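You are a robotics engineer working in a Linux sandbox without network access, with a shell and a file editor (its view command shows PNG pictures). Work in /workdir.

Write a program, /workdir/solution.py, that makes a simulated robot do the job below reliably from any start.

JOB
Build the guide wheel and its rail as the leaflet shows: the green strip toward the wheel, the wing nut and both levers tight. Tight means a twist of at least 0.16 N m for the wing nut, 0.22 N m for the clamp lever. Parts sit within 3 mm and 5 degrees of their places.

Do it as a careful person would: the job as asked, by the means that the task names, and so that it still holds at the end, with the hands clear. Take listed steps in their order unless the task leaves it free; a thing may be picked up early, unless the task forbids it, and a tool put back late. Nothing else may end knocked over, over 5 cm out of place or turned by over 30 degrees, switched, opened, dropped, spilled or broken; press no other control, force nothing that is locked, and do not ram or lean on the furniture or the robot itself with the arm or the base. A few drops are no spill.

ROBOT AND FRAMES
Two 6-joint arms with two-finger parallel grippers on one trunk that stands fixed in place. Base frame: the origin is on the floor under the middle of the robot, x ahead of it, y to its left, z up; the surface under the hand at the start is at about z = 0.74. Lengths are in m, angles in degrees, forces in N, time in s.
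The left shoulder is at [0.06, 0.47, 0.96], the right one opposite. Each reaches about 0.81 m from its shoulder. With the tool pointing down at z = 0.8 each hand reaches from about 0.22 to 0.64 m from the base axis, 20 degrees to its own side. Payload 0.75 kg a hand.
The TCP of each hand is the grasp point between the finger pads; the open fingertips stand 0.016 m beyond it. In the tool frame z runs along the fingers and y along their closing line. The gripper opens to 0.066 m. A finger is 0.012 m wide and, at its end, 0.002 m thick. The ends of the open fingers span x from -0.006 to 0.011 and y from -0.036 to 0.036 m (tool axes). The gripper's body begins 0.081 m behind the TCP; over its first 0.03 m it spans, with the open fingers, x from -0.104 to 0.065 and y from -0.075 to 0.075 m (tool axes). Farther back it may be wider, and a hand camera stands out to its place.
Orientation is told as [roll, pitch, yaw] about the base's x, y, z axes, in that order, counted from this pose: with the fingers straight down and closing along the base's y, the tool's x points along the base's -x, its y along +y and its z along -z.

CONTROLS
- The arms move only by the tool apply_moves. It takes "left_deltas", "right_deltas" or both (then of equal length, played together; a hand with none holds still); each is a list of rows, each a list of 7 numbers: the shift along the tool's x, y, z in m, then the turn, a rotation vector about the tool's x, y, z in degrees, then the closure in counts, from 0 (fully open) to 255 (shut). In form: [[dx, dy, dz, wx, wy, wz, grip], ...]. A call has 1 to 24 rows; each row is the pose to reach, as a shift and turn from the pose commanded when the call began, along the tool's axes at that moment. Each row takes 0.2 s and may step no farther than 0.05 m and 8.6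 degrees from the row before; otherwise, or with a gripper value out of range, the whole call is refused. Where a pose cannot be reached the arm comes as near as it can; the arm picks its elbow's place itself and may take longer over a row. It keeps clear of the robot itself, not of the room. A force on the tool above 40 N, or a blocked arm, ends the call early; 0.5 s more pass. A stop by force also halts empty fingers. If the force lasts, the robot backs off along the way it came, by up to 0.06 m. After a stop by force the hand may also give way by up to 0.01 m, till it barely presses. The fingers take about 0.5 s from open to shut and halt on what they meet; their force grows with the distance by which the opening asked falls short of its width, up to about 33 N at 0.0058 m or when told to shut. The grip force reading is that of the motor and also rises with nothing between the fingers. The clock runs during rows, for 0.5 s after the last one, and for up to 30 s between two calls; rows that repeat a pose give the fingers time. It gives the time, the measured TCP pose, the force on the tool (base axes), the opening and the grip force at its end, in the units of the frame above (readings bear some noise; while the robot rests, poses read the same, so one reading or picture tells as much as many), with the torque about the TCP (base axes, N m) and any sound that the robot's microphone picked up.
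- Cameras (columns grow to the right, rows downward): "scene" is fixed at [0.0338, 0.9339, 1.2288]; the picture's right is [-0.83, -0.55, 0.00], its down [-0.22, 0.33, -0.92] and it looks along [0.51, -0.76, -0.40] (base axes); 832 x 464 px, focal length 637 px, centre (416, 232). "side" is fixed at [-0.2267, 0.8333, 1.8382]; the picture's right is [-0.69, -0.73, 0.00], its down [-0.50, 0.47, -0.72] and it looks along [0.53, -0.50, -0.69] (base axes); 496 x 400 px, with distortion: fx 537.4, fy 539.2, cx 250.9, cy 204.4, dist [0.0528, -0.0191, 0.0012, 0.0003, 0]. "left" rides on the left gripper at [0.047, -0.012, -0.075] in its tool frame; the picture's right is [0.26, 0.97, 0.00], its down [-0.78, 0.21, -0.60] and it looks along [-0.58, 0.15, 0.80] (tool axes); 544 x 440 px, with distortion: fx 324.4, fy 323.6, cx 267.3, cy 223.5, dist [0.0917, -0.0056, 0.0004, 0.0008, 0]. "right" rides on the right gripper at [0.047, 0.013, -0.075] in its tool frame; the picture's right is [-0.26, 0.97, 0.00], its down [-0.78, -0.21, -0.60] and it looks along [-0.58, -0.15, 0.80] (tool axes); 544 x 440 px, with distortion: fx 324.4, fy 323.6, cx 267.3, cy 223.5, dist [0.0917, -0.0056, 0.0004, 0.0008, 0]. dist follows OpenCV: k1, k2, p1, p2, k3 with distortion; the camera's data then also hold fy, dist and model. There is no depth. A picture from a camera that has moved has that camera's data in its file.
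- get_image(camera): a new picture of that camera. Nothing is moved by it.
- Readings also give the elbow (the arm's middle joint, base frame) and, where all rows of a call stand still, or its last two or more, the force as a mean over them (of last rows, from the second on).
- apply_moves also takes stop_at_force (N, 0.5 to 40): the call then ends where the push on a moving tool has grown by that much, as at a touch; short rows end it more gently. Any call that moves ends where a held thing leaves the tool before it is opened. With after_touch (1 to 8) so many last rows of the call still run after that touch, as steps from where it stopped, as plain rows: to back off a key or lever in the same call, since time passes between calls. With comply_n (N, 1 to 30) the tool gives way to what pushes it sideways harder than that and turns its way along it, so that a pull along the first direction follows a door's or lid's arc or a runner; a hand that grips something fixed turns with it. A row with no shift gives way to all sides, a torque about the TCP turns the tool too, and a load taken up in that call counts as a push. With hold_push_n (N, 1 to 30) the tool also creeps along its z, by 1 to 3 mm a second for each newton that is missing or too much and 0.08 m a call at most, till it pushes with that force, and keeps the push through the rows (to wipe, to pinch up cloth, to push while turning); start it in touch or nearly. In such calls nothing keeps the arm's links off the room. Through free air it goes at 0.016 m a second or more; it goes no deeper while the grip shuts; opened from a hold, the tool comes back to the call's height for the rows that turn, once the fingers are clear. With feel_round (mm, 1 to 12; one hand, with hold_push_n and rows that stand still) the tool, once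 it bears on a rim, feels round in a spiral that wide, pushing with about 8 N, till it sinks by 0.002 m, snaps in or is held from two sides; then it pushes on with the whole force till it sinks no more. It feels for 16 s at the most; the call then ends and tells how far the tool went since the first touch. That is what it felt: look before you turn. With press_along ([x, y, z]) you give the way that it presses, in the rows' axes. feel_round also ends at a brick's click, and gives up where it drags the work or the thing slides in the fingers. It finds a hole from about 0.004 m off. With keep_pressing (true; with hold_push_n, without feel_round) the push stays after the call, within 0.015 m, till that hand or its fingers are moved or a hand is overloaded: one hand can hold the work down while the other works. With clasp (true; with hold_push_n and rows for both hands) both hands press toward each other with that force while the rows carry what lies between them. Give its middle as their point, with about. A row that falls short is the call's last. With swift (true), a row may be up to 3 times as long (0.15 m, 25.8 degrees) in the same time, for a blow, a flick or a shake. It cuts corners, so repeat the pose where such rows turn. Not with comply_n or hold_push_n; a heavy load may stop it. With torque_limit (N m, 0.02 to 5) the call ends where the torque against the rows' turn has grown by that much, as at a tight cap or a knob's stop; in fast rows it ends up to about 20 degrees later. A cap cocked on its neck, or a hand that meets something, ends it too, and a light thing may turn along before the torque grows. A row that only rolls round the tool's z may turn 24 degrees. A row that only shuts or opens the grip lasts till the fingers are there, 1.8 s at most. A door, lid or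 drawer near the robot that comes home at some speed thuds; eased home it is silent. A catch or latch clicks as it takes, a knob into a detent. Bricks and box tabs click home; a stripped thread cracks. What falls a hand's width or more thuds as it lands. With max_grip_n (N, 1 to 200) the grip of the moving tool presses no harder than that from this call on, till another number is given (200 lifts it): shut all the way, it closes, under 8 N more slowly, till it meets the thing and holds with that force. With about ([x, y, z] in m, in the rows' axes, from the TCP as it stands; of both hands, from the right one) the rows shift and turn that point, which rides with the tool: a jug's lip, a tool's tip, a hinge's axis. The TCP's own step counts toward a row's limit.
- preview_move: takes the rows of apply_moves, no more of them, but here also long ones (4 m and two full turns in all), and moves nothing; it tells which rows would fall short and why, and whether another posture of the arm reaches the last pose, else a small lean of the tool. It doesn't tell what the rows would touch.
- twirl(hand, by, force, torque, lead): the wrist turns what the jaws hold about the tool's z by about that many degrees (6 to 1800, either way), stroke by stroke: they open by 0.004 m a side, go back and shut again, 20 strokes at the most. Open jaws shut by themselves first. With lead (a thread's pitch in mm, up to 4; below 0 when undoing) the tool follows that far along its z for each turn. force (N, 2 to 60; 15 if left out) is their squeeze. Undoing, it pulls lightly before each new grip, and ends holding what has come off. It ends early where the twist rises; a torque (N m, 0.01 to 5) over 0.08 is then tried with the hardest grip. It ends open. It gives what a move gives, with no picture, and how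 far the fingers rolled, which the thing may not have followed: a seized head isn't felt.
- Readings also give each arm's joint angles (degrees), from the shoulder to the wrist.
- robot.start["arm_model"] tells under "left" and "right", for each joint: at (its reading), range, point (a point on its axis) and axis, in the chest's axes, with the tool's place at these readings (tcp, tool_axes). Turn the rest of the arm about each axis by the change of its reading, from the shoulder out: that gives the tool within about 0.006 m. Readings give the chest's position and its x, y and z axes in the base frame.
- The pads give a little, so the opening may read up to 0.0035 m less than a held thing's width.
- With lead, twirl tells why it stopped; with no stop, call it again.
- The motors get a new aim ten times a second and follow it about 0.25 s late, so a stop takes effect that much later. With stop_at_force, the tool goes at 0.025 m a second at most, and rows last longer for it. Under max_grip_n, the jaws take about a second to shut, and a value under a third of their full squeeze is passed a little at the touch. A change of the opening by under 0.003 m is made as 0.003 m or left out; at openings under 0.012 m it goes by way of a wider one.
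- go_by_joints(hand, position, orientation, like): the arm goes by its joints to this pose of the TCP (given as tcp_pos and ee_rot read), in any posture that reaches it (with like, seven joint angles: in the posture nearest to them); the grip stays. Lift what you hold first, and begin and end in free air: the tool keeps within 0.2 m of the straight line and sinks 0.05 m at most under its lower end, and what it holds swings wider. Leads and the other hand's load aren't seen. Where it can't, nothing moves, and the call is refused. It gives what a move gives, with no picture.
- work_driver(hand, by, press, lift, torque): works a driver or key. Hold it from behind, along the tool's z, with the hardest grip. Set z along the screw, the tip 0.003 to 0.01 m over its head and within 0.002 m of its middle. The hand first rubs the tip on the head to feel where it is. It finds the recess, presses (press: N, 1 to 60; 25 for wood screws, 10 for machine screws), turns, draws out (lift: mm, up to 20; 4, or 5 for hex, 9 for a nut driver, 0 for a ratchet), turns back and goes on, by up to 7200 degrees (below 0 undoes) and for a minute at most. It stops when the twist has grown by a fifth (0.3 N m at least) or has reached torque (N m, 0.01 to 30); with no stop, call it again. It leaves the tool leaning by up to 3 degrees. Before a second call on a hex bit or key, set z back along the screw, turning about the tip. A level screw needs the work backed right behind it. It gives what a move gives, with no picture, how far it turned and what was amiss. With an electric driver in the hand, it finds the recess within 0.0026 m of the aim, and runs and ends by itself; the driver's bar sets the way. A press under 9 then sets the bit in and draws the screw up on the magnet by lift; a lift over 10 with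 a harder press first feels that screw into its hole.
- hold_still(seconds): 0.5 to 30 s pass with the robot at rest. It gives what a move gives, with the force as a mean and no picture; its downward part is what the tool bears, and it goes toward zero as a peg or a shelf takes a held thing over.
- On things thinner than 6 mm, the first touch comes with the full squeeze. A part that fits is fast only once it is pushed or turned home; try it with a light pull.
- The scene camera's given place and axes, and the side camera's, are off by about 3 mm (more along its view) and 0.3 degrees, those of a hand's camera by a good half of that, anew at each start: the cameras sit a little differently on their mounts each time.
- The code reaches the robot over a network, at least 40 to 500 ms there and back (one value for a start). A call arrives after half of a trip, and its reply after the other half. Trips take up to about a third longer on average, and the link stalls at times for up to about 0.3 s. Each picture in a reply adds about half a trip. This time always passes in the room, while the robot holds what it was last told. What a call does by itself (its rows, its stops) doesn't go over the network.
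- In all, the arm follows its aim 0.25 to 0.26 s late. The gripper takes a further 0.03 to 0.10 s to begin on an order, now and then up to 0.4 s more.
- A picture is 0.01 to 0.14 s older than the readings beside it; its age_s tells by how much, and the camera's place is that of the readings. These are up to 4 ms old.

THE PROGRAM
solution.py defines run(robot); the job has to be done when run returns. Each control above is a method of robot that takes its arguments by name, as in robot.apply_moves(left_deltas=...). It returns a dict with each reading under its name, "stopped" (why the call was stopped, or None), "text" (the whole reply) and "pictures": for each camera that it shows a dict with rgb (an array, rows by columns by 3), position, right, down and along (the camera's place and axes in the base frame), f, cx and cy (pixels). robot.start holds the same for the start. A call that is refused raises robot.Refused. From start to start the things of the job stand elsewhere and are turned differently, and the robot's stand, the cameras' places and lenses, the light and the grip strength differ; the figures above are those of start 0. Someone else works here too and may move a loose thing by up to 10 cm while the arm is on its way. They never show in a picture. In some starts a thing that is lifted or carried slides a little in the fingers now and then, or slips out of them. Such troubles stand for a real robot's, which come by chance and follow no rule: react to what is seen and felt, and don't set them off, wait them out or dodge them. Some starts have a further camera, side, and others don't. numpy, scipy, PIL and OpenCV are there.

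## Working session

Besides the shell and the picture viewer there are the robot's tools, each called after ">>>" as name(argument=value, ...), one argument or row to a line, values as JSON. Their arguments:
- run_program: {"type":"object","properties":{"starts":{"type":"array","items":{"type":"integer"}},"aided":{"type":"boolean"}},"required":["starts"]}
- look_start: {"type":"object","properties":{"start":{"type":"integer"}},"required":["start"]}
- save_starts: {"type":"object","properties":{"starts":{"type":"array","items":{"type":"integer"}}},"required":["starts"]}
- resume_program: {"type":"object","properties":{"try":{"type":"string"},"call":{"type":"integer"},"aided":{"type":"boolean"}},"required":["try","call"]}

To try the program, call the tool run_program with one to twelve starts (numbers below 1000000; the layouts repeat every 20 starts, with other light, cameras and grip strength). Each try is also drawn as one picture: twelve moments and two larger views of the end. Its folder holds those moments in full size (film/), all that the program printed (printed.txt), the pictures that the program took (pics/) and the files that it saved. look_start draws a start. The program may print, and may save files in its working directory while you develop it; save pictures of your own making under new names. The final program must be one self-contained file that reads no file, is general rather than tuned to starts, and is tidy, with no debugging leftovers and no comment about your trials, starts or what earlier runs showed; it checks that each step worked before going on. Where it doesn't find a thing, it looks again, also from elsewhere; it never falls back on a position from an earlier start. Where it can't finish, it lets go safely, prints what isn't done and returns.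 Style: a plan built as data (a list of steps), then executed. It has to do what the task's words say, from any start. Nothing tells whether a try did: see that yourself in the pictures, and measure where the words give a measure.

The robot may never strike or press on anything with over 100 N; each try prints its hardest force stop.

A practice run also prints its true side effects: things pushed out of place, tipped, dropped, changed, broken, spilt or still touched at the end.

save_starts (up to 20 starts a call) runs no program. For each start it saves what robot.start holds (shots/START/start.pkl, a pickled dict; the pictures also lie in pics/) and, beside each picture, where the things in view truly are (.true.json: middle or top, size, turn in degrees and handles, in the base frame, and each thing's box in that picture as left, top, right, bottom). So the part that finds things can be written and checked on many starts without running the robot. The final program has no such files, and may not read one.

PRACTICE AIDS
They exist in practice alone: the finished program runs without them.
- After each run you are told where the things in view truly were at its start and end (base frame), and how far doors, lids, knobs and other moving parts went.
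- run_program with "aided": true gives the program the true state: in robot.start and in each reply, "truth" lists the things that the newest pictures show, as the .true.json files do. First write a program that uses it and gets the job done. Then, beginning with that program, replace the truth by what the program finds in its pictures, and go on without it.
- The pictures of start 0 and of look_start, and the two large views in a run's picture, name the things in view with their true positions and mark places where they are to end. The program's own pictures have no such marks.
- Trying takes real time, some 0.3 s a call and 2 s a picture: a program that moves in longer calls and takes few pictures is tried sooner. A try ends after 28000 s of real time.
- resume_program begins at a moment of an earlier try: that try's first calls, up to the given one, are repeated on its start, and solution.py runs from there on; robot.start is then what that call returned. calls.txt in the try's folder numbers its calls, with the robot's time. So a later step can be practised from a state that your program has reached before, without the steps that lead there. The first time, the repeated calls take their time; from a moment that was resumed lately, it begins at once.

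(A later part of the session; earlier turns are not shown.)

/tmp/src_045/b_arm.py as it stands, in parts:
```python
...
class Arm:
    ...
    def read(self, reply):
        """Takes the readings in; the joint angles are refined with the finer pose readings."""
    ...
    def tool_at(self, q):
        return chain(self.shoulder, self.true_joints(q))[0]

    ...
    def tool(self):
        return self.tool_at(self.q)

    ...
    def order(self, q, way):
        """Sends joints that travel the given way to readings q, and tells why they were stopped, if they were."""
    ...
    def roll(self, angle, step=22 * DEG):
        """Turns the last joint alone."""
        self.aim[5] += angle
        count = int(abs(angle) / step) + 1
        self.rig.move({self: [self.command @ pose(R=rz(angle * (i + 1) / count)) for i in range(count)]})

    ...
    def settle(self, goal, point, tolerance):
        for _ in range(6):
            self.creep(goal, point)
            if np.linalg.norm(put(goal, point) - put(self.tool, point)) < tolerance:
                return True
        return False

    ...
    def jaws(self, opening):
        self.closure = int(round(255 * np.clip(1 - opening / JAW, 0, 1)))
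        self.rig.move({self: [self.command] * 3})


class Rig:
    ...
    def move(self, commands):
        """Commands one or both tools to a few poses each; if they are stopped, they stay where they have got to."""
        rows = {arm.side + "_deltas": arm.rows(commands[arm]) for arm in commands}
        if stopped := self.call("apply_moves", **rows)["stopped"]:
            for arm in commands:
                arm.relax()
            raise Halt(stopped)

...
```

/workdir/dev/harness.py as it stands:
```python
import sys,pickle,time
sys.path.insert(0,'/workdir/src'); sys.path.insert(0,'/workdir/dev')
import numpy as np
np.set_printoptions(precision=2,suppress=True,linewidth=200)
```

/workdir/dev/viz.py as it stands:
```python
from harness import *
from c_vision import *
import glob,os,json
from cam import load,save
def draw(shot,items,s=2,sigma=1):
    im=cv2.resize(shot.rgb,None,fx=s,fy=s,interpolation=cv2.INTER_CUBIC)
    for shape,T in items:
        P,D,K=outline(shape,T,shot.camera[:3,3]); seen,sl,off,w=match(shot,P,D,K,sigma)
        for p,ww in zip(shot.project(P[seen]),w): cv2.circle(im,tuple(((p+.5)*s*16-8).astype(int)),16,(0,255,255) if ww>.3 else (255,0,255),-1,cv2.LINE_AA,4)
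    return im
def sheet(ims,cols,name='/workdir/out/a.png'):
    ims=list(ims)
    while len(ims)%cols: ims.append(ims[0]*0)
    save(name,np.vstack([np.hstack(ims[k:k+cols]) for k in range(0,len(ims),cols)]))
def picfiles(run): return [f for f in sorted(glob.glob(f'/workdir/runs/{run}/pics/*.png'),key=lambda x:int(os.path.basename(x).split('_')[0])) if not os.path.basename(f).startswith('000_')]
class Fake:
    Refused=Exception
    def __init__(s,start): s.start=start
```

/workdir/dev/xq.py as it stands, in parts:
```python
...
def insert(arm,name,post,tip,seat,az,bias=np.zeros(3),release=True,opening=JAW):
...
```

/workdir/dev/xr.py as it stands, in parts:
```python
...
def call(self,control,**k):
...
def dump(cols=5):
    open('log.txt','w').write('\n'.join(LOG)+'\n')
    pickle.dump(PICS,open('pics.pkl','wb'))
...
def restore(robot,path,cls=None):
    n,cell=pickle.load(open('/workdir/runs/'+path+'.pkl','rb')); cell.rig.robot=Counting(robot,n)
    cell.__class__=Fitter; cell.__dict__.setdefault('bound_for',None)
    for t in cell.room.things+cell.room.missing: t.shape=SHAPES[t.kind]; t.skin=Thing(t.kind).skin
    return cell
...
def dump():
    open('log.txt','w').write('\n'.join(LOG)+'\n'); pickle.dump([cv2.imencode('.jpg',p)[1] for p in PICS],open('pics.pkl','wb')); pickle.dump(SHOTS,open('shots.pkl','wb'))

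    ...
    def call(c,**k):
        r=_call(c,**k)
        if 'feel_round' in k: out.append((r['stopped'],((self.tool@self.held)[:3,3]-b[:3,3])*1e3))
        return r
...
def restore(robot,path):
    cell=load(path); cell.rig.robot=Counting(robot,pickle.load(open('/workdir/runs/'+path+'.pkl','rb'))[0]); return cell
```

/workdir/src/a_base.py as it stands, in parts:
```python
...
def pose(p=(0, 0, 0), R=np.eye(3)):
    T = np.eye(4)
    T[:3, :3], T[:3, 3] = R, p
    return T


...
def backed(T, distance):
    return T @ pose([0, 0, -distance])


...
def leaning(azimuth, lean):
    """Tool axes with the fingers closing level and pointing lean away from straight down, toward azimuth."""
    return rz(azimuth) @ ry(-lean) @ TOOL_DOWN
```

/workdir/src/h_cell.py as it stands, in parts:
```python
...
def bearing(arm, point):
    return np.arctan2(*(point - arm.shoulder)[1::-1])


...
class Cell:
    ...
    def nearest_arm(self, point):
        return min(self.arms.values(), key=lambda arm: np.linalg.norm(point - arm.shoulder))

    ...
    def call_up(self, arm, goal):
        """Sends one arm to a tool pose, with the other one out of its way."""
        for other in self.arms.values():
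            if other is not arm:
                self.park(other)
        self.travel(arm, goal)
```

```bash
cd /workdir; ls -d runs/051_*; cat dev/st; dev/st 051_start200 10 0 400 2>/dev/null | cut -c1-210 | head -150
```

```text
runs/051_start200
runs/051_start201
runs/051_start202
runs/051_start203
runs/051_start205
runs/051_start207
runs/051_start208
runs/051_start210
runs/051_start211
runs/051_start213
runs/051_start214
runs/051_start218
#!/bin/bash
# st RUN STEP [skip] [count] [grep]
a=$(grep -n "^STEP $2 " /workdir/runs/$1/log.txt | head -1 | cut -d: -f1); a=$((a+${3:-0}))
/workdir/dev/lg $1 $a,$((a+${4:-60})) | sed 's/stopped \(in row [0-9]* \)\?(\(left\|right\) hand): the force on the tool passed[^<]*/\1FORCE /; s/ sd \[[^]]*\]//; s/ w 0\.0/ w/' | grep -E "${5:-.}" | cut -c1-165
STEP 10 tighten the wing nut cpu 53
go travel l n481 [-40. 39. -38. -7. 64. 17.] [0.52 0.05 0.99] |F| 8 
go travel l n482 [-40. 38. -61. -7. 64. 18.] [0.55 0.03 1.15] |F| 22 
go travel l n483 [-40. 39. -59. -7. 63. 17.] [0.55 0.02 1.12] |F| 8 
go travel l n484 [-43. 55. -59. 0. 80. -3.] [0.52 0.04 0.93] |F| 22 
 see 35 s77 post nut 0.50/102 [0.1 0.1 0.3] [0.4 -1.3 -0.4] at [526. 45.1 864.4] yaw -41
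turn_nut l n487 t660 tcp [520. 50.2 889.6] err [-1.9 0.5 -4.2] [0.5 0.3 -0.1] F [-3.6, 4.4, 2.0] w656 
settle l n488 t661 tcp [521.9 48.6 884.3] err [-1.2 -0. -1.7] [0.4 0.3 -0.] F [-17.7, 15.9, -0.7] w656 
settle l n489 t662 tcp [525.5 47.9 897.4] err [2.3 -0.7 11.4] [-0.4 -0.7 -0.1] F [-11.0, 10.2, -3.0] w656 
settle l n490 t663 tcp [522.7 48.9 883.9] err [-0.5 0.3 -2.1] [0.2 0.3 -0.] F [4.0, -5.2, -4.3] w656 
settle l n491 t664 tcp [523.1 48.2 885.7] err [-0. -0.4 -0.3] [0. 0.2 -0.] F [14.4, -13.5, -1.9] w656 
 see 36 s78 post nut 0.51/118 [0.1 0.1 -0.2] [0.7 -1.6 0.1] at [526.3 44.7 864.5] yaw -41
roll l n494 t668 tcp [524.5 48.5 890.1] err [1.3 -0.1 4.1] [-0. -0.3 -0.1] F [18.2, -16.4, 1.1] w656 
jaws l n495 t669 tcp [524.1 49.7 885.5] err [1. 1.1 -0.5] [0.4 -0.1 0.] F [22.8, -21.0, 0.8] w326 
roll l n496 t671 tcp [525.8 49.4 892.6] err [2.7 0.8 6.7] [-0.4 -0.4 0.9] F [4.3, -2.6, -1.2] w326 
roll l n497 t672 tcp [525.3 48.8 894.3] err [2.2 0.2 8.3] [-0.4 -0.6 -0.2] F [14.7, -13.3, 2.0] w326 
jaws l n498 t674 tcp [526. 47.8 903.2] err [2.8 -0.8 17.3] [-0.7 -1.1 -0.1] F [5.1, -5.5, 3.2] w656 
roll l n499 t676 tcp [524.2 48.9 891.4] err [1.1 0.3 5.4] [-0.1 -0.4 -0.3] F [1.4, -1.6, -2.7] w656 
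settle l n500 t677 tcp [523.8 49. 889.4] err [0.7 0.4 3.3] [-0. -0.1 -0.1] F [0.9, -1.5, 4.6] w656 
settle l n501 t678 tcp [523.9 48.9 884.3] err [0.7 0.3 -1.7] [0.1 0.1 -0.] F [2.2, -0.9, 4.6] w656 
 see 37 s79 post nut 0.47/127 [0.1 0.2 72.3] [0.7 -1.3 -0.2] at [526.3 45.1 864.3] yaw 31 #2 of [29 30 59 59 37 32]
roll l n504 t682 tcp [522.4 49.1 878.] err [-0.7 0.5 -8.] [0.5 0.6 -0.5] F [7.4, -7.3, 2.6] w656 
jaws l n505 t683 tcp [522. 49. 875.6] err [-1.2 0.4 -10.5] [0.4 0.8 -0.1] F [-3.3, 3.6, -2.7] w334 
roll l n506 t686 tcp [528.9 52.9 878.6] err [5.7 4.3 -7.4] [-0. 0.2 1.7] F [20.4, -17.4, 4.3] w338 
roll l n507 t687 tcp [524.4 50. 875.6] err [1.3 1.4 -10.4] [0. 0.6 0.6] F [14.2, -12.3, 0.6] w326 
roll l n508 t688 tcp [522.1 49.2 874.5] err [-1. 0.6 -11.6] [0.4 0.7 -0.2] F [12.5, -11.0, 1.8] w326 
jaws l n509 t689 tcp [522. 49.3 873.8] err [-1.1 0.7 -12.2] [0.4 0.7 -0.2] F [-10.7, 10.0, -4.0] w656 
roll l n510 t691 tcp [522.9 49.2 878.1] err [-0.3 0.6 -8.] [0.4 0.6 -0.1] F [5.7, -5.5, 1.9] w656 
settle l n511 t692 tcp [522. 49.9 880.3] err [-1.1 1.3 -5.6] [0.7 0.3 0.2] F [3.7, -3.4, -6.4] w656 
settle l n512 t693 tcp [526.4 45.5 908.9] err [3.2 -3.1 23.] [-1.1 -1.6 0.1] F [-15.0, 13.7, -2.2] w656 
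settle l n513 t694 tcp [519.1 50.1 868.1] err [-4. 1.5 -17.8] [1. 1.3 0.1] F [21.2, -18.2, 0.2] w656 
settle l n514 t695 tcp [524.7 47.2 902.1] err [1.6 -1.4 16.2] [-0.6 -0.6 0.1] F [9.5, -10.7, 1.2] w656 
settle l n515 t696 tcp [522.5 49.4 887.5] err [-0.6 0.8 1.6] [-0. -0.3 -0.] F [2.3, -0.6, -4.1] w656 
 see 38 s80 post nut 0.50/116 [0.1 0.1 -23.] [-0. -1.2 -0.7] at [525.6 45.2 863.6] yaw 8
roll l n518 t700 tcp [523.8 49.4 893.9] err [0.6 0.8 8.] [-0.2 -0.5 -0.4] F [13.2, -13.2, 1.8] w656 
jaws l n519 t702 tcp [523.5 49.8 887.3] err [0.3 1.2 1.4] [-0.1 -0.2 -0.3] F [19.7, -18.0, 0.7] w326 
roll l n520 t704 tcp [523. 48.9 894.1] err [-0.1 0.3 8.2] [-0.2 -0.5 0.] F [-11.5, 10.6, -2.9] w326 
roll l n521 t705 tcp [524.1 49.5 895.8] err [1. 0.9 9.9] [-0.4 -0.6 0.2] F [-10.6, 10.3, -3.2] w326 
roll l n522 t706 tcp [523.8 49.7 891.] err [0.7 1.1 5.1] [-0.1 -0.5 -0.6] F [5.7, -5.3, -2.0] w326 
jaws l n523 t707 tcp [523.9 49.9 891.1] err [0.8 1.3 5.2] [-0.2 -0.5 -0.3] F [-5.3, 4.2, -3.4] w656 
roll l n524 t710 tcp [524.7 49.5 893.] err [1.5 0.9 7.1] [-0.3 -0.7 -0.2] F [13.9, -13.0, 2.1] w656 
settle l n525 t710 tcp [523.7 48.9 889.5] err [0.6 0.3 4.4] [-0.3 -0.3 -0.1] F [-4.6, 3.6, 1.7] w656 
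settle l n526 t711 tcp [523.5 49.5 883.1] err [0.4 0.9 -2.] [0.1 0. -0.] F [-17.6, 16.7, -1.3] w656 
settle l n527 t712 tcp [522.8 48. 883.7] err [-0.4 -0.6 -1.5] [0.1 -0. -0.] F [-17.1, 15.8, -1.7] w656 
 see 39 s81 post nut 0.46/126 [0.1 0.2 25.7] [0.3 -1.3 -0.4] at [525.9 45. 863.2] yaw 34 #1 of [33 58 40 36 32 30]
roll l n530 t716 tcp [521.8 47. 883.] err [-1.3 -1.6 -2.1] [-0.2 0.4 0.] F [-15.1, 13.7, -2.0] w656 
jaws l n531 t718 tcp [522.6 47.5 883.8] err [-0.5 -1.1 -1.3] [0. 0.2 0.1] F [-10.0, 9.2, -0.1] w326 
roll l n532 t720 tcp [527. 52.1 877.9] err [3.9 3.5 -7.3] [0.2 0.3 1.3] F [-7.1, 8.5, -3.3] w331 
roll l n533 t722 tcp [528. 49.6 883.6] err [4.9 1. -1.6] [-0.6 -0.4 1.2] F [17.9, -14.8, 5.9] w326 
roll l n534 t723 tcp [523.5 48.1 883.2] err [0.4 -0.5 -1.9] [-0.1 -0.1 -0.2] F [-10.4, 9.3, -0.7] w326 
jaws l n535 t724 tcp [523.4 48.3 883.2] err [0.2 -0.3 -2.] [-0.1 0. 0.3] F [-10.9, 9.5, 0.2] w656 
roll l n536 t726 tcp [522.4 47.9 884.1] err [-0.7 -0.7 -1.1] [0.1 0.2 -0.1] F [-15.1, 14.6, -2.3] w656 
settle l n537 t727 tcp [522.6 48.6 881.1] err [-0.5 -0. -3.7] [0.3 0.2 0.] F [22.2, -21.1, -0.6] w656 
settle l n538 t728 tcp [522.8 48.6 886.1] err [-0.3 0. 1.4] [0. -0.1 -0.1] F [-4.0, 2.9, -4.9] w656 
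 see 40 s82 post nut 0.44/121 [0. 0.2 -10.1] [0.6 -1.3 -0.9] at [526.2 45.1 862.3] yaw 24
roll l n541 t732 tcp [523.4 48. 891.2] err [0.3 -0.6 6.4] [-0.4 -0.3 -0.5] F [2.9, -3.5, -2.8] w656 
jaws l n542 t734 tcp [523.5 47.9 891.5] err [0.4 -0.7 6.7] [-0.5 -0.2 -0.1] F [-1.6, 0.8, -3.1] w326 
roll l n543 t736 tcp [522.2 47.3 890.1] err [-1. -1.3 5.3] [-0.5 0. 0.4] F [-7.6, 6.7, -5.5] w326 
roll l n544 t738 tcp [523.7 48.8 892.8] err [0.6 0.2 8.1] [-0.7 -0.3 0.4] F [-4.3, 3.8, -4.3] w326 
roll l n545 t739 tcp [525. 47.6 902.8] err [1.9 -1. 18.] [-0.9 -0.9 -0.3] F [-10.2, 10.6, -0.9] w326 
jaws l n546 t740 tcp [525.1 47.5 902.3] err [2. -1.1 17.5] [-0.9 -0.9 -0.3] F [-17.4, 15.5, -2.5] w656 
roll l n547 t742 tcp [525.1 48.3 898.6] err [2. -0.3 13.8] [-0.6 -0.8 -0.5] F [-12.7, 13.4, -2.3] w656 
settle l n548 t743 tcp [523.8 48.3 886.] err [0.6 -0.3 2.1] [-0.1 -0.1 0.2] F [-0.3, -0.7, 4.3] w656 
settle l n549 t744 tcp [522.7 48.3 885.8] err [-0.5 -0.3 1.9] [-0. 0.1 -0.1] F [-6.3, 5.3, -4.2] w656 
 see 41 s83 post nut 0.43/120 [0. 0.2 6.2] [0.6 -1.1 -0.5] at [526.3 45.3 861.8] yaw 30
roll l n552 t748 tcp [522.2 48.7 882.8] err [-1. 0.1 -1.] [0.1 0.1 -0.6] F [-2.1, 1.5, -4.1] w656 
jaws l n553 t750 tcp [522.4 48.6 881.9] err [-0.8 0. -2.] [-0.1 -0. -0.4] F [22.7, -21.1, 0.1] w326 
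roll l n554 t752 tcp [521.8 47.6 890.2] err [-1.3 -1. 6.4] [-0.5 -0.1 -0.] F [-12.0, 10.3, -3.7] w33 
roll l n555 t753 tcp [523.7 48.2 890.8] err [0.6 -0.4 6.9] [-0.7 -0.3 0.2] F [11.6, -11.8, 2.0] w328 
roll l n556 t754 tcp [524.1 48.3 890.4] err [1. -0.3 6.5] [-0.5 -0.6 -0.4] F [13.4, -12.9, 1.4] w326 
jaws l n557 t756 tcp [523.7 47.3 892.1] err [0.6 -1.3 8.2] [-0.6 -0.7 -0.4] F [13.0, -11.0, 2.3] w656 
roll l n558 t758 tcp [523.9 47.2 892.9] err [0.8 -1.4 9.] [-0.6 -0.8 -0.5] F [12.3, -11.4, 1.6] w656 
settle l n559 t759 tcp [524.8 49. 883.4] err [1.7 0.4 -0.] [0.1 -0.3 0.1] F [-2.4, 3.0, 2.0] w656 
 see 42 s84 post nut 0.47/127 [0.1 0.2 2.4] [0.7 -1.3 -0.6] at [526.3 45.1 861.2] yaw 33
roll l n562 t763 tcp [524.2 48.7 880.9] err [1.1 0.1 -2.5] [0.2 -0.1 -0.1] F [-4.7, 3.6, 0.9] w656 
jaws l n563 t764 tcp [524.1 49.1 882.3] err [0.9 0.5 -1.1] [0.2 0. 0.] F [-17.4, 16.4, -1.7] w326 
roll l n564 t767 tcp [528.9 53.3 876.1] err [5.8 4.7 -7.3] [0.2 -0. 1.] F [17.3, -15.6, 2.5] w33 
roll l n565 t768 tcp [527. 50.2 881.8] err [3.8 1.6 -1.6] [-0.1 -0.1 1.1] F [-12.0, 11.7, -1.8] w328 
roll l n566 t769 tcp [524.2 50. 874.8] err [1. 1.4 -8.6] [0.6 0.2 -0.] F [-7.0, 5.7, -2.9] w326 
jaws l n567 t771 tcp [524.4 49.9 875.] err [1.2 1.2 -8.4] [0.5 0.2 0.1] F [12.6, -12.1, 1.7] w656 
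roll l n568 t773 tcp [523.7 49.5 875.7] err [0.6 0.9 -7.8] [0.5 0.3 -0.5] F [7.3, -7.1, 1.8] w656 
settle l n569 t774 tcp [522.3 49.5 878.6] err [-0.9 0.9 -4.2] [0.2 0.5 -0.1] F [21.0, -19.4, -1.5] w656 
settle l n570 t774 tcp [523.6 48.6 888.7] err [0.4 -0. 5.9] [-0.2 -0.1 0.] F [-0.1, 1.3, -4.0] w656 
settle l n571 t775 tcp [522.5 49.8 875.4] err [-0.6 1.2 -7.4] [0.4 0.3 0.2] F [9.1, -6.5, 2.9] w656 
settle l n572 t776 tcp [524.3 46.6 897.6] err [1.1 -2. 14.7] [-0.7 -0.7 -0.1] F [-10.6, 10.6, -2.8] w656 
settle l n573 t777 tcp [522.6 49.7 876.1] err [-0.5 1.1 -6.7] [0.4 0.2 -0.] F [6.6, -4.5, 2.7] w656 
settle l n574 t778 tcp [524.1 47.8 894.] err [1. -0.8 11.2] [-0.3 -0.6 -0.1] F [-6.1, 5.9, -3.5] w656 
 see 43 s85 post nut 0.49/113 [0.1 0.2 -10.3] [0.4 -1.4 -0.7] at [526. 45. 860.5] yaw 22
roll l n577 t782 tcp [523.5 46.9 889.9] err [0.3 -1.7 7.1] [-0.5 -0.3 -0.1] F [0.9, -1.0, -3.5] w656 
jaws l n578 t783 tcp [523.8 46.6 895.3] err [0.6 -2. 12.4] [-0.8 -0.5 0.3] F [-7.6, 7.4, -3.8] w326 
roll l n579 t786 tcp [524. 44.8 903.5] err [0.8 -3.8 20.6] [-1.3 -1. 0.3] F [1.7, -1.6, 2.9] w326 
roll l n580 t787 tcp [522.3 43.3 899.] err [-0.8 -5.3 16.2] [-1.3 -0.9 0.3] F [17.3, -17.8, 5.5] w323 
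roll l n581 t788 tcp [524.1 45.8 902.1] err [1. -2.8 19.2] [-1. -1.1 -0.2] F [-4.1, 4.2, -0.5] w326 
jaws l n582 t790 tcp [516.9 35.2 904.1] err [-6.3 -13.4 21.2] [-1.7 -1.3 -1.] F [14.6, -18.1, 7.8] w648 
roll l n583 t792 tcp [525.9 47.5 901.5] err [2.7 -1.1 18.7] [-1.1 -1.1 -0.3] F [8.4, -8.9, 2.2] w656 
settle l n584 t793 tcp [522.7 48.9 879.7] err [-0.4 0.3 -2.5] [0.1 -0.1 -0.1] F [2.8, -2.7, 3.9] w656 
settle l n585 t794 tcp [522.8 49.1 881.9] err [-0.4 0.5 -0.2] [0.1 -0.1 -0.1] F [-17.9, 16.9, -1.8] w656 
 see 44 s86 post nut 0.52/126 [0.2 0. 53.4] [0.4 -1.1 -0.7] at [526.1 45.2 859.8] yaw 76 #2 of [35 47 66 40 34 34]
roll l n588 t798 tcp [521.2 48.3 874.9] err [-1.9 -0.3 -7.2] [0.1 0.7 0.2] F [-11.9, 10.8, -3.3] w656 
jaws l n589 t799 tcp [521.7 48.4 875.6] err [-1.5 -0.2 -6.5] [0.1 0.6 0.2] F [-9.9, 9.3, -3.9] w328 
roll l n590 t800 tcp [522.6 49. 877.7] err [-0.5 0.4 -4.4] [0.3 0.3 0.3] F [-4.9, 4.8, -0.9] w326 
roll l n591 t801 tcp [523. 48.3 881.6] err [-0.2 -0.3 -0.5] [-0. 0.2 0.4] F [-11.4, 11.1, -0.2] w326 
roll l n592 t802 tcp [523.9 49.1 875.5] err [0.8 0.5 -6.6] [0. 0.3 0.8] F [15.8, -15.7, 1.5] w33 
roll l n593 t803 tcp [524.5 50.1 878.7] err [1.3 1.5 -3.4] [0.1 0.2 0.5] F [-15.1, 15.4, -2.0] w326 
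roll l n594 t804 tcp [526.7 49.7 879.6] err [3.6 1.1 -2.5] [-0.4 -0.1 0.9] F [14.1, -10.7, 3.3] w33 
roll l n595 t805 tcp [527. 49.8 881.] err [3.9 1.2 -1.2] [-0.4 -0.2 1.3] F [16.6, -15.0, 6.2] w33 
roll l n596 t806 tcp [526.1 50.4 881.3] err [3. 1.8 -0.8] [-0.3 -0.2 1.1] F [-15.1, 15.6, -3.4] w326 
roll l n597 t807 tcp [523.6 50.1 877.2] err [0.5 1.5 -5.] [0.2 0.2 0.1] F [11.1, -9.9, 2.4] w326 
jaws l n598 t808 tcp [523.7 49.2 881.3] err [0.5 0.6 -0.8] [-0.1 0.1 0.] F [-11.9, 11.4, -0.7] w656 
roll l n599 t810 tcp [524.1 49.9 880.7] err [1. 1.3 -1.4] [0.2 0.2 -0.] F [8.2, -7.0, 3.5] w656 
settle l n600 t811 tcp [523. 49.6 878.8] err [-0.1 1. -2.6] [0.1 0.2 0.3] F [23.6, -20.5, -0.8] w656 
settle l n601 t812 tcp [525.1 47.2 895.3] err [1.9 -1.4 13.8] [-0.6 -0.9 0.1] F [-9.2, 8.0, -4.7] w656 
settle l n602 t813 tcp [521.9 48.6 879.1] err [-1.2 0. -2.3] [0.2 0.2 -0.1] F [1.7, -1.2, 3.8] w656 
settle l n603 t814 tcp [522.6 48. 881.9] err [-0.6 -0.6 0.5] [0.2 0.2 -0.2] F [-17.8, 16.1, -2.1] w656 
 see 45 s87 post nut 0.44/121 [0.3 0.1 123.1] [0.6 -1.4 -0.] at [526.2 45. 859.8] yaw -161 #4 of [37 29 27 29 54 35]
roll l n606 t818 tcp [521.8 48.6 870.8] err [-1.3 -0. -10.6] [0.5 0.7 -0.4] F [15.4, -15.5, -0.2] w656 
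jaws l n607 t819 tcp [521.8 48.2 872.8] err [-1.3 -0.4 -8.6] [0.4 0.7 0.] F [10.5, -11.6, 0.8] w326 
roll l n608 t820 tcp [522.7 48.4 876.4] err [-0.5 -0.2 -5.] [0.3 0.5 0.3] F [11.4, -10.8, 1.8] w326 
roll l n609 t821 tcp [522.5 48.6 877.6] err [-0.7 -0. -3.8] [0.3 0.5 0.] F [-12.8, 12.1, -2.0] w326 
roll l n610 t822 tcp [522.1 47.7 873.2] err [-1. -0.9 -8.2] [0.2 0.6 0.4] F [6.6, -6.8, 0.1] w326 
roll l n611 t823 tcp [521.1 46.9 874.2] err [-2. -1.7 -7.2] [0.2 0.7 0.3] F [13.6, -13.3, 1.6] w326 
roll l n612 t824 tcp [520.3 46.5 873.6] err [-2.8 -2.1 -7.8] [0.3 0.6 -0.1] F [-2.0, 0.1, -1.5] w328 
roll l n613 t825 tcp [520.7 46.9 873.5] err [-2.4 -1.7 -7.9] [0.4 0.7 0.2] F [13.6, -15.0, 5.7] w328 
roll l n614 t826 tcp [521.5 49. 872.7] err [-1.6 0.4 -8.7] [0.6 0.8 0.3] F [13.6, -13.7, 4.2] w33 
roll l n615 t826 tcp [523.1 50.5 872.4] err [-0.1 1.9 -9.] [0.6 0.6 0.7] F [14.5, -13.2, 2.5] w33 
roll l n616 t827 tcp [523.7 51.5 874.8] err [0.6 2.9 -6.6] [0.6 0.7 0.7] F [8.2, -7.9, 2.1] w331 
roll l n617 t828 tcp [526.5 52.7 873.4] err [3.3 4.1 -8.] [0.3 0.5 0.9] F [19.4, -17.1, 3.0] w33 
roll l n618 t829 tcp [529.7 55.7 873.5] err [6.5 7.1 -7.9] [0.4 0.2 1.5] F [7.6, -5.8, -1.7] w338 
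roll l n619 t830 tcp [531. 54.3 878.1] err [7.8 5.7 -3.3] [-0.1 -0.2 1.7] F [9.5, -6.4, 1.2] w336 
roll l n620 t831 tcp [530.9 52.4 879.1] err [7.8 3.8 -2.3] [-0.5 -0.4 1.4] F [12.7, -10.5, 0.9] w344 
roll l n621 t832 tcp [528.4 50. 881.1] err [5.3 1.4 -0.3] [-0.6 -0.3 1.6] F [9.2, -8.4, 1.8] w326 STOP stopped in row 1 (left hand): the held thing left the tool; th
go relax l n622 [-43. 57. -58. 0. 75. 145.] [0.53 0.04 0.9] |F| 14 
jaws l n623 t835 tcp [528.8 49.7 881.3] err [0.4 -0.3 0.2] [-0.1 -0.1 -0.] F [13.2, -12.4, 2.2] w658 
roll l n624 t837 tcp [528.2 50.4 880.4] err [-0.2 0.4 -0.7] [0.1 -0.1 -0.2] F [-7.6, 7.1, -3.1] w658 
settle l n625 t838 tcp [521.8 49.5 878.5] err [-1.4 0.9 -2.9] [0.3 0.2 0.2] F [23.0, -20.9, 0.0] w658 
settle l n626 t839 tcp [523.5 47.3 883.2] err [0.3 -1.3 1.8] [-0.1 0.1 -0.2] F [-16.7, 16.1, -1.7] w658 
settle l n627 t840 tcp [523.3 48.7 878.9] err [0.1 0.1 -2.5] [0.3 0.3 -0.] F [22.2, -21.6, 0.4] w658 
settle l n628 t840 tcp [522.9 48.8 880.4] err [-0.3 0.2 -1.] [0.3 0.1 0.1] F [5.5, -4.6, -5.6] w658 
 see 46 s88 post nut 0.43/126 [0.1 0.1 22.7] [0.3 -1. -0.4] at [525.9 45.4 859.4] yaw -139 #1 of [35 54 37 34 31 30]
roll l n631 t844 tcp [522.8 48.4 881.] err [-0.3 -0.2 -0.4] [0.1 0.1 -0.3] F [23.0, -22.6, -0.8] w658 
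jaws l n632 t846 tcp [522.8 48.5 881.2] err [-0.3 -0.1 -0.2] [-0. 0.1 0.] F [22.5, -22.0, 0.4] w326 
roll l n633 t847 tcp [523.4 48.2 885.6] err [0.2 -0.4 4.2] [-0.3 0. 0.2] F [16.5, -15.5, -0.8] w326 
roll l n634 t848 tcp [523.4 48.4 885.8] err [0.3 -0.2 4.4] [-0.3 0. 0.4] F [13.3, -13.5, 0.2] w326 
roll l n635 t849 tcp [524.3 48.7 888.4] err [1.2 0.1 7.] [-0.5 -0.2 0.5] F [-1.8, 2.1, -3.3] w328 
roll l n636 t850 tcp [525.4 48.1 890.] err [2.2 -0.5 8.6] [-0.7 -0.4 0.5] F [19.9, -17.7, 5.0] w328 
roll l n637 t851 tcp [525.6 47.6 891.] err [2.5 -1. 9.6] [-1. -0.6 0.8] F [9.2, -8.0, 0.3] w328 
roll l n638 t852 tcp [525.2 48.2 892.2] err [2.1 -0.4 10.8] [-1. -0.6 0.8] F [0.9, -0.7, -1.5] w326 
roll l n639 t852 tcp [524.8 47.4 898.4] err [1.6 -1.2 17.] [-1. -0.7 0.4] F [-0.4, -0.7, 2.1] w326 
roll l n640 t854 tcp [522.1 44.2 892.8] err [-1.1 -4.4 11.3] [-1.1 -0.7 0.2] F [9.8, -10.2, 1.2] w326 
roll l n641 t854 tcp [520.7 43.7 897.2] err [-2.4 -4.9 15.8] [-1.1 -0.5 0.] F [-0.7, -1.4, 1.9] w33 
```

```bash
cd /workdir; cat > dev/nutstat.py <<'E'
import re,glob,sys,numpy as np
for f in sorted(glob.glob('/workdir/runs/%s/log.txt'%sys.argv[1])):
    L=open(f).read().split('\n')
    try: a=next(i for i,l in enumerate(L) if l.startswith('STEP 10'))
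    except StopIteration: continue
    b=next((i for i,l in enumerate(L) if l.startswith('STEP 11')),len(L))
    S=L[a:b]; q=[l for l in S if l.startswith('go travel')][-1]
    num=lambda s:[float(x) for x in re.findall(r'-?\d+\.?\d*(?:e-?\d+)?',s)]
    E=np.array([num(re.search(r'err (\[.*?\])',l)[1]) for l in S if l.startswith(('roll','jaws'))])
    T=np.array([num(re.search(r' T (\[.*?\])',l)[1]) for l in S if l.startswith(('roll',))])
    print(f.split('/')[-2],re.search(r'\[.*?\]',q)[0],'calls',len(S),'looks',sum('see' in l for l in S),'sd z %.1f max %.1f  xy max %.1f'%(E[:,2].std(),abs(E[:,2]).max(),np.hypot(E[:,0],E[:,1]).max()),'Tz last',T[-9:,2],sum('TROUBLE' in l for l in S),sum('STOP' in l for l in S))
E
python3 dev/nutstat.py '051_*'; python3 dev/nutstat.py '047_*'
```

```text
051_start200 [-43.  54. -57.   0.  78.  -2.] calls 304 looks 20 sd z 7.4 max 21.2  xy max 39.2 Tz last [-0.03  0.01  0.05  0.01  0.02  0.65  0.93  0.   -0.02] 2 4
051_start201 [ 43.  53. -53.   2.  73.   1.] calls 315 looks 21 sd z 4.2 max 17.8  xy max 55.7 Tz last [-0.02  0.01  0.   -0.02  0.34  0.73  1.01  0.02 -0.06] 0 3
051_start202 [-50.  37. -26.   2.  68.  -2.] calls 189 looks 15 sd z 3.3 max 8.0  xy max 4.8 Tz last [ 0.08  0.13  0.27  0.36  0.38  0.71  1.08  0.   -0.06] 0 0
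051_start203 [ 44.  42. -36.   1.  75.   2.] calls 193 looks 15 sd z 4.6 max 9.4  xy max 6.4 Tz last [ 0.28  0.28  0.32  0.36  0.31  0.34  0.79 -0.02  0.01] 0 0
051_start205 [ 48.  55. -61.  -2.  86.  -0.] calls 213 looks 15 sd z 6.3 max 12.1  xy max 12.2 Tz last [ 0.04 -0.04  0.01  0.37  0.38  0.67  1.15 -0.05  0.02] 0 1
051_start207 [-50.  36. -26.   1.  68.   1.] calls 175 looks 15 sd z 2.8 max 8.0  xy max 4.7 Tz last [0.14 0.31 0.29 0.34 0.36 0.58 1.03 0.02 0.05] 0 0
051_start208 [ 37.  44. -40.   0.  77.  -2.] calls 189 looks 15 sd z 3.9 max 9.3  xy max 4.7 Tz last [ 0.09  0.13  0.35  0.39  0.38  0.52  0.95 -0.01  0.02] 0 0
051_start210 [ 49.  57. -63.  -4.  87.   3.] calls 246 looks 16 sd z 6.2 max 19.2  xy max 21.6 Tz last [ 0.03 -0.04  0.32  0.31  0.37  0.54  1.08 -0.03 -0.04] 0 0
051_start211 [ 47.  34. -21.   3.  68.   1.] calls 182 looks 14 sd z 4.0 max 7.9  xy max 6.5 Tz last [0.06 0.06 0.07 0.19 0.37 0.47 0.85 0.04 0.01] 0 0
051_start213 [ 51.  43. -39.   1.  77.  -2.] calls 180 looks 15 sd z 4.2 max 10.3  xy max 6.5 Tz last [ 0.01  0.19  0.35  0.35  0.33  0.51  0.98 -0.01  0.01] 0 0
051_start214 [-41.  38. -28.  -2.  72.  -0.] calls 181 looks 15 sd z 1.9 max 6.3  xy max 4.8 Tz last [0.15 0.26 0.35 0.34 0.33 0.79 1.18 0.01 0.  ] 0 0
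051_start218 [ 48.  55. -61.   1.  86.  -2.] calls 220 looks 15 sd z 5.5 max 14.7  xy max 10.6 Tz last [-0.02  0.11  0.37  0.32  0.4   0.74  1.15  0.11 -0.01] 0 0
047_start41 [ 43.  52. -51.   2.  72.   1.] calls 247 looks 15 sd z 3.4 max 9.0  xy max 13.1 Tz last [ 0.04  0.12  0.33  0.37  0.37  0.46  0.85 -0.02 -0.03] 0 2
047_start44 [45. 26. -8. -2. 61. -2.] calls 152 looks 14 sd z 2.1 max 7.2  xy max 5.6 Tz last [0.09 0.23 0.28 0.31 0.26 0.49 0.86 0.01 0.05] 0 0
047_start45 [ 48.  56. -63.  -2.  86.  -0.] calls 192 looks 15 sd z 5.5 max 11.4  xy max 15.0 Tz last [ 0.01  0.31  0.35  0.39  0.35  0.7   1.09 -0.01  0.01] 0 0
047_start46 [ 52.  42. -37.  -0.  73.  -3.] calls 184 looks 14 sd z 4.6 max 10.1  xy max 7.1 Tz last [0.25 0.27 0.32 0.34 0.38 0.57 0.94 0.02 0.02] 0 0
047_start49 [ 51.  43. -39.   2.  76.  -0.] calls 209 looks 15 sd z 3.6 max 8.1  xy max 7.5 Tz last [ 0.05  0.31  0.35  0.39  0.32  0.48  0.9   0.02 -0.01] 0 0
047_start52 [-48.  38. -29.  -1.  73.  -3.] calls 175 looks 15 sd z 3.1 max 8.6  xy max 5.0 Tz last [0.23 0.3  0.34 0.36 0.36 0.48 0.89 0.03 0.02] 0 0
047_start53 [ 51.  43. -39.   1.  76.  -3.] calls 184 looks 15 sd z 2.1 max 4.8  xy max 4.9 Tz last [ 0.   -0.03 -0.01  0.07  0.18  0.15  0.88  0.01 -0.05] 0 0
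047_start56 [ 46.  43. -37.  -3.  74.   2.] calls 198 looks 15 sd z 3.5 max 8.4  xy max 17.2 Tz last [-0.01  0.03  0.02  0.33  0.34  0.58  1.03 -0.06  0.  ] 0 0
047_start58 [ 48.  56. -62.   1.  86.  -2.] calls 207 looks 15 sd z 7.8 max 21.4  xy max 12.3 Tz last [ 0.25  0.28  0.36  0.35  0.34  0.68  1.08 -0.03  0.  ] 0 0
047_start59 [ 44.  54. -58.  -5.  83.   3.] calls 186 looks 15 sd z 5.8 max 13.7  xy max 11.7 Tz last [-0.01  0.05 -0.03  0.12  0.34  0.7   1.17  0.08  0.01] 0 1
```

```bash
cd /workdir; a=$(grep -n "n641 " runs/051_start200/log.txt | head -1 | cut -d: -f1); sed -n "$a,+130p" runs/051_start200/log.txt | sed 's/  */ /g; s/stopped \(in row [0-9]* \)\?(\(left\|right\) hand): the force on the tool passed[^<]*/\1FORCE /; s/ sd \[[^]]*\]//; s/ w 0\.0/ w/; s/tcp \[[^]]*\] //' | cut -c1-150 | awk 'NR<=75'
```

```text
roll l n641 t854 err [-2.4 -4.9 15.8] [-1.1 -0.5 0. ] F [-0.7, -1.4, 1.9] T [0.06, 0.26, 0.0] w33 
roll l n642 t855 err [-1.7 -4.2 16.8] [-1.1 -0.7 0.2] F [-18.0, 15.2, -3.0] T [-0.28, -0.17, 0.02] w328 
roll l n643 t856 err [-1.8 -3.1 11.7] [-0.7 -0.5 0.2] F [-5.4, 4.3, -1.8] T [-0.19, -0.25, 0.02] w333 
roll l n644 t857 err [-2.2 -4.3 13.2] [-1. -0.5 0.3] F [2.0, -2.7, 2.8] T [-0.26, -0.04, 0.05] w328 
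roll l n645 t858 err [-2.9 -3.9 13.6] [-0.9 -0.3 0.4] F [-8.6, 8.2, 0.0] T [-0.12, 0.09, 0.04] w326 
roll l n646 t859 err [-2.6 -3. 14.7] [-1. -0.3 0.3] F [-17.7, 15.6, -2.4] T [-0.25, -0.12, 0.04] w33 
roll l n647 t860 err [-1.3 -3.2 14.4] [-1. -0.5 0.4] F [-9.1, 7.2, 0.1] T [-0.21, -0.13, 0.02] w33 
roll l n648 t861 err [-0.5 -1.7 13.8] [-0.9 -0.5 0.3] F [-13.9, 11.6, -2.3] T [-0.25, -0.19, -0.04] w326 
roll l n649 t862 err [ 2.7 0.6 15.5] [-0.8 -0.8 0.7] F [-5.9, 5.8, 0.0] T [-0.13, -0.02, 0.04] w33 
roll l n650 t862 err [ 2.5 0. 14.4] [-0.9 -0.8 0.1] F [1.1, -0.9, 0.8] T [0.05, 0.19, 0.01] w326 
jaws l n651 t864 err [ 2.3 0.5 10.9] [-0.7 -0.7 0.2] F [11.3, -9.7, 2.0] T [0.13, 0.27, 0.0] w658 
roll l n652 t866 err [1.9 1.2 7.7] [-0.4 -0.5 -0.2] F [16.6, -15.5, 0.8] T [0.28, 0.18, 0.02] w658 
settle l n653 t867 err [2.6 0.3 3.5] [-0.3 -0.3 0. ] F [-17.6, 16.6, -3.2] T [-0.17, -0.18, -0.03] w658 
settle l n654 t868 err [-0.2 0.3 -0.5] [0.3 0.1 0.1] F [23.0, -20.5, 0.3] T [0.12, 0.27, 0.0] w658 
 see 47 s89 post nut 0.46/125 [ 0. 0.2 -9.3] [ 0.5 -1.2 -0.6] at [526.1 45.2 858.8] yaw -148
roll l n657 t872 err [ 0. -0.1 1.6] [ 0.1 -0.2 0.1] F [19.9, -18.5, -0.2] T [0.16, 0.32, -0.02] w658 
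jaws l n658 t873 err [-0.8 0.5 -1.2] [ 0.3 -0. 0.2] F [22.9, -21.1, 0.1] T [0.18, 0.28, -0.03] w326 
roll l n659 t874 err [-0.6 -0.2 5.1] [-0.1 -0.3 0.3] F [8.5, -8.2, -0.4] T [0.1, 0.15, -0.01] w326 
roll l n660 t875 err [-0.9 0.2 0.2] [-0. -0.1 0.4] F [18.5, -16.4, -0.8] T [0.15, 0.3, 0.03] w326 
roll l n661 t876 err [-0.8 0.5 1.8] [ 0. -0.2 0.5] F [-4.8, 4.6, -5.3] T [-0.17, -0.32, 0.03] w328 
roll l n662 t877 err [-1.1 -0.6 2.3] [-0.1 -0.3 0.4] F [20.6, -20.1, 0.6] T [0.28, 0.22, 0.01] w328 
roll l n663 t878 err [-2. -0.6 0. ] [-0. -0. 0.3] F [22.3, -20.2, 0.7] T [0.33, 0.18, 0.0] w326 
roll l n664 t879 err [-2.6 -1.7 2.7] [-0.2 -0.1 0.1] F [14.1, -13.9, 0.1] T [0.3, 0.2, 0.06] w328 
roll l n665 t880 err [-3. -3.1 5.9] [-0.4 -0.2 0.3] F [7.1, -8.2, -1.5] T [-0.01, 0.13, 0.02] w326 
roll l n666 t880 err [-3.3 -2.6 5.7] [-0.3 -0.1 0.3] F [11.2, -10.5, 0.5] T [0.07, 0.22, 0.03] w33 
roll l n667 t881 err [-2.9 -2. 7.2] [-0.2 -0.3 0.4] F [11.6, -10.4, 3.7] T [0.15, 0.29, 0.05] w331 
roll l n668 t882 err [-2.7 -1.2 5.2] [-0.2 -0.2 0.2] F [-0.9, 1.0, -2.2] T [-0.13, -0.21, 0.05] w333 
roll l n669 t883 err [-2. -1.3 5.1] [-0.2 -0.4 0.4] F [19.0, -18.2, 1.6] T [0.19, 0.18, 0.03] w328 
roll l n670 t884 err [-1.7 -0.5 5.9] [-0.1 -0.4 0.4] F [-3.7, 3.3, -3.5] T [-0.16, -0.06, 0.08] w328 
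roll l n671 t885 err [-0.9 -0.3 4.9] [-0.3 -0.5 0.5] F [3.2, -2.7, -3.2] T [-0.29, -0.08, 0.06] w33 
roll l n672 t886 err [-1. -0.5 7.4] [-0.3 -0.5 0.3] F [15.5, -14.8, 1.7] T [0.32, 0.23, 0.02] w326 
roll l n673 t887 err [-0.7 0.2 8. ] [-0.3 -0.5 0.6] F [-9.8, 8.1, -3.7] T [-0.02, -0.14, 0.06] w328 
roll l n674 t888 err [-0.1 0.1 9. ] [-0.5 -0.6 0.3] F [-14.1, 11.5, -3.5] T [-0.16, -0.3, 0.01] w326 
roll l n675 t889 err [ 0.7 -0.1 13. ] [-0.5 -1. -0.2] F [-6.1, 5.2, -0.5] T [-0.24, -0.13, 0.0] w326 
jaws l n676 t890 err [ 0.1 -0.3 11.4] [-0.5 -0.8 -0.2] F [11.2, -10.9, 3.8] T [0.33, 0.15, -0.02] w658 
roll l n677 t892 err [ 0.1 -0.5 10.4] [-0.6 -0.8 -0.1] F [11.6, -10.8, 1.7] T [0.18, 0.25, 0.01] w658 
settle l n678 t893 err [ 0.2 -0.6 5.9] [-0.4 -0.4 0.1] F [2.4, -2.5, 4.4] T [0.33, 0.2, 0.02] w658 
settle l n679 t894 err [-1. 0.5 -3. ] [0.1 0. 0.1] F [-2.2, 2.2, 2.3] T [0.01, 0.15, 0.02] w658 
settle l n680 t895 err [-0.3 -0.3 -0.3] [ 0. -0. 0.1] F [-18.6, 18.2, -2.3] T [-0.3, -0.18, 0.03] w658 
 see 48 s90 post nut 0.45/125 [0.1 0.2 0.2] [ 0.4 -1.3 -1.2] at [526. 45.1 857.7] yaw -148
roll l n683 t899 err [-0.5 -0.1 -3.2] [ 0.1 0.2 -0.3] F [9.4, -9.7, 3.1] T [0.31, 0.22, -0.03] w658 
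jaws l n684 t901 err [-0.8 -1. 0.1] [-0.2 0.2 -0.3] F [-18.2, 16.1, -1.2] T [-0.15, -0.32, 0.03] w326 
roll l n685 t902 err [-1.5 0.4 -7.5] [0.2 0.6 0.1] F [-0.2, -0.1, -1.5] T [-0.16, -0.02, 0.03] w326 
roll l n686 t903 err [-0.6 -0.2 -1.4] [-0.1 0.3 0.2] F [-16.9, 14.9, -1.7] T [-0.2, -0.28, -0.02] w326 
roll l n687 t904 err [ 0.1 -0.4 -0.7] [-0.3 0.3 0.3] F [-15.0, 13.8, -3.2] T [-0.1, -0.25, 0.06] w328 
roll l n688 t905 err [ 0.8 -1. -1.2] [-0.5 0.2 0.7] F [-5.8, 5.1, 0.0] T [-0.3, -0.11, 0.08] w33 
roll l n689 t905 err [ 0. -1.3 -1.6] [-0.5 0.2 0.2] F [-2.8, 2.8, -1.0] T [-0.27, -0.14, 0.02] w328 
roll l n690 t907 err [-0.7 -1.3 -4. ] [ 0.1 0.3 -0.1] F [8.6, -8.8, 1.7] T [0.09, 0.25, 0.01] w326 
roll l n691 t908 err [-2.5 -1.5 -4.9] [ 0.2 0.6 -0.3] F [-14.9, 12.6, -3.6] T [-0.2, -0.33, 0.01] w33 
roll l n692 t908 err [ -1.5 0.4 -10.2] [0.5 0.7 0.2] F [17.0, -16.3, 0.1] T [0.22, 0.18, 0.0] w326 
roll l n693 t909 err [-0.9 1.5 -7.2] [0.5 0.8 0.5] F [6.2, -5.5, 2.1] T [0.17, 0.35, 0.04] w331 
roll l n694 t910 err [ 0.8 4. -8.7] [0.7 0.6 0.5] F [-13.2, 12.8, -4.4] T [-0.25, -0.23, 0.05] w33 
roll l n695 t911 err [ 2.4 4.8 -5.7] [0.5 0.5 0.8] F [-17.2, 16.4, 0.1] T [-0.13, -0.27, 0.02] w334 
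roll l n696 t912 err [ 4.6 4.6 -5.9] [0.1 0.1 1.1] F [4.8, -3.8, 0.4] T [0.01, -0.04, 0.05] w333 
roll l n697 t913 err [ 6.7 4.8 -4.2] [-0.3 -0.1 1.6] F [2.2, -0.9, 0.1] T [0.03, 0.0, 0.1] w339 
roll l n698 t914 err [ 6.5 3.3 -3.6] [-0.5 -0.3 1.4] F [1.0, -0.5, -2.3] T [-0.16, -0.1, 0.11] w338 
roll l n699 t915 err [3.2 0.8 1.7] [-2.3 1.5 12.1] F [-18.0, 16.1, -2.2] T [-0.17, -0.32, 0.0] w326 STOP stopped in row 1 (left hand): the held thing 
go relax l n700 [-43. 57. -59. 0. 75. 136.] [0.53 0.03 0.9 ] |F| 5 
jaws l n701 t918 err [ 0.2 -0.5 0.4] [-0. -0. 0.] F [-2.0, 2.1, -1.7] T [-0.09, -0.03, -0.01] w658 
roll l n702 t920 err [ 0.6 -0.6 0.6] [ 0. -0.2 -0.4] F [11.5, -10.6, 1.3] T [0.24, 0.27, 0.01] w658 
settle l n703 t921 err [ 0. 1. -3.1] [0.2 0.2 0.2] F [22.2, -20.5, -0.2] T [0.17, 0.25, 0.04] w658 
settle l n704 t922 err [ 1.4 -1.4 15.8] [-0.7 -0.8 -0.1] F [-11.6, 11.4, -3.5] T [-0.16, -0.28, 0.0] w658 
settle l n705 t922 err [-1.5 1.2 -8. ] [ 0.4 0.4 -0. ] F [-8.3, 8.1, -0.3] T [-0.12, -0.24, 0.0] w658 
settle l n706 t924 err [-0.6 0.2 1.4] [ 0. 0.1 -0. ] F [-17.1, 15.9, -1.9] T [-0.28, -0.2, -0.02] w658 
 see 49 s91 post nut 0.44/130 [ 0.1 0.1 13.7] [ 0.4 -1.1 -0.5] at [526. 45.2 857.2] yaw -134 #1 of [56 57 37 31 32 32]
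roll l n709 t928 err [-0.3 -0.4 -0.1] [-0.1 0.2 -0. ] F [-12.4, 11.3, -0.4] T [-0.14, -0.1, -0.06] w658 
jaws l n710 t930 err [ 0.3 -0.9 2. ] [-0.2 0. -0. ] F [-14.7, 12.5, -1.3] T [-0.16, -0.32, -0.01] w326 
roll l n711 t931 err [ 0.1 -1.1 1.9] [-0.2 0.2 0.5] F [6.1, -5.4, 3.4] T [0.22, 0.31, 0.05] w326 
roll l n712 t932 err [-0.3 -0.2 -0.6] [0. 0.3 0.7] F [-15.0, 13.6, -2.3] T [-0.3, -0.23, 0.04] w326 
roll l n713 t932 err [ 1. -0.5 -1.6] [-0.1 0.1 0.7] F [13.8, -13.1, 4.8] T [0.19, 0.29, 0.01] w33 
roll l n714 t933 err [ 0.7 -0.2 2.2] [-0.2 0.2 0.7] F [-12.9, 11.3, -0.2] T [-0.02, -0.16, 0.06] w328 
roll l n715 t934 err [ 1. -1.6 -0.5] [-0.4 0.2 0.7] F [16.8, -16.7, 5.1] T [0.21, 0.26, 0.02] w328 
roll l n716 t935 err [-2.4 -4. -1.8] [-0.3 0.3 0.5] F [-14.0, 10.0, -5.8] T [-0.26, -0.22, 0.09] w33 
roll l n717 t936 err [-2.4 -4.6 -0.9] [-0.4 0.6 1. ] F [8.7, -10.6, 4.2] T [0.02, -0.06, 0.18] w342 
roll l n718 t937 err [-3.2 -1. -3.9] [-0.1 1.1 2. ] F [-0.4, -0.1, 2.8] T [-0.25, -0.19, 0.33] w347 
```

```bash
cd /workdir; grep -n "checkpoint" runs/051_start200/log.txt | head -12 | tail -4; sed -n 490,500p runs/051_start200/calls.txt | cut -c1-220; cat > solution.py <<'E'
import sys; sys.path.insert(0,'/workdir/dev')
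from xr import *
def run(robot):
    cell=restore(robot,'051_start200/s09'); nut=cell.room.at(NUT); arm=cell.nearest_arm(nut.pose[:3,3]); az=bearing(arm,nut.pose[:3,3])
    def z(): return '%.1f'%((arm.tool[2,3]-arm.tool_at(arm.aim)[2,3])*1e3)
    def dq(): return '(%.2f %.2f)'%tuple((arm.q-arm.aim)[1:3]/DEG)
    try:
      for lean in (14,22,30):
        T=backed(pose(nut.pose[:3,3]+UP*45*MM,leaning(az,lean*DEG)),16*MM)
        cell.call_up(arm,T); arm.settle(T,PAD,2*MM)
        print('lean',lean,(arm.q/DEG).round(),z())
        out=[]
        for i in range(8): cell.rig.call('hold_still',seconds=.5); out.append(z())
        print(' still',*out); out=[]
        for i in range(8): cell.rig.move({arm:[arm.command]*3}); out.append(z()+dq())
        print(' rows',*out); out=[]
        for i in range(4): cell.rig.call('hold_still',seconds=.5); out.append(z())
        print(' still',*out); out=[]
        for i in range(10): arm.roll(15*DEG); out.append(z())
        print(' roll',*out); out=[]
        for i in range(6): arm.roll((-1)**(i+1)*150*DEG); out.append(z())
        print(' big roll',*out); out=[]
        for i in range(6): arm.jaws(JAW if i%2 else 33*MM); out.append(z())
        print(' jaws',*out); out=[]
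        for i in range(8):
            q=arm.aim.copy(); q[5]+=15*DEG; arm.order(q,arm.way); out.append(z())
        print(' by joints',*out); out=[]
    finally: dump()
E
```

```text
392:checkpoint s08 446
422:checkpoint s09 480
726:checkpoint s10 801
728:checkpoint s11 802
490 663.3 s apply_moves
491 664.1 s apply_moves
492 665.3 s hold_still
493 665.5 s get_image
494 667.5 s apply_moves
495 668.9 s apply_moves
496 671.2 s apply_moves
497 672.1 s apply_moves
498 673.6 s apply_moves
499 675.8 s apply_moves
500 676.7 s apply_moves
```

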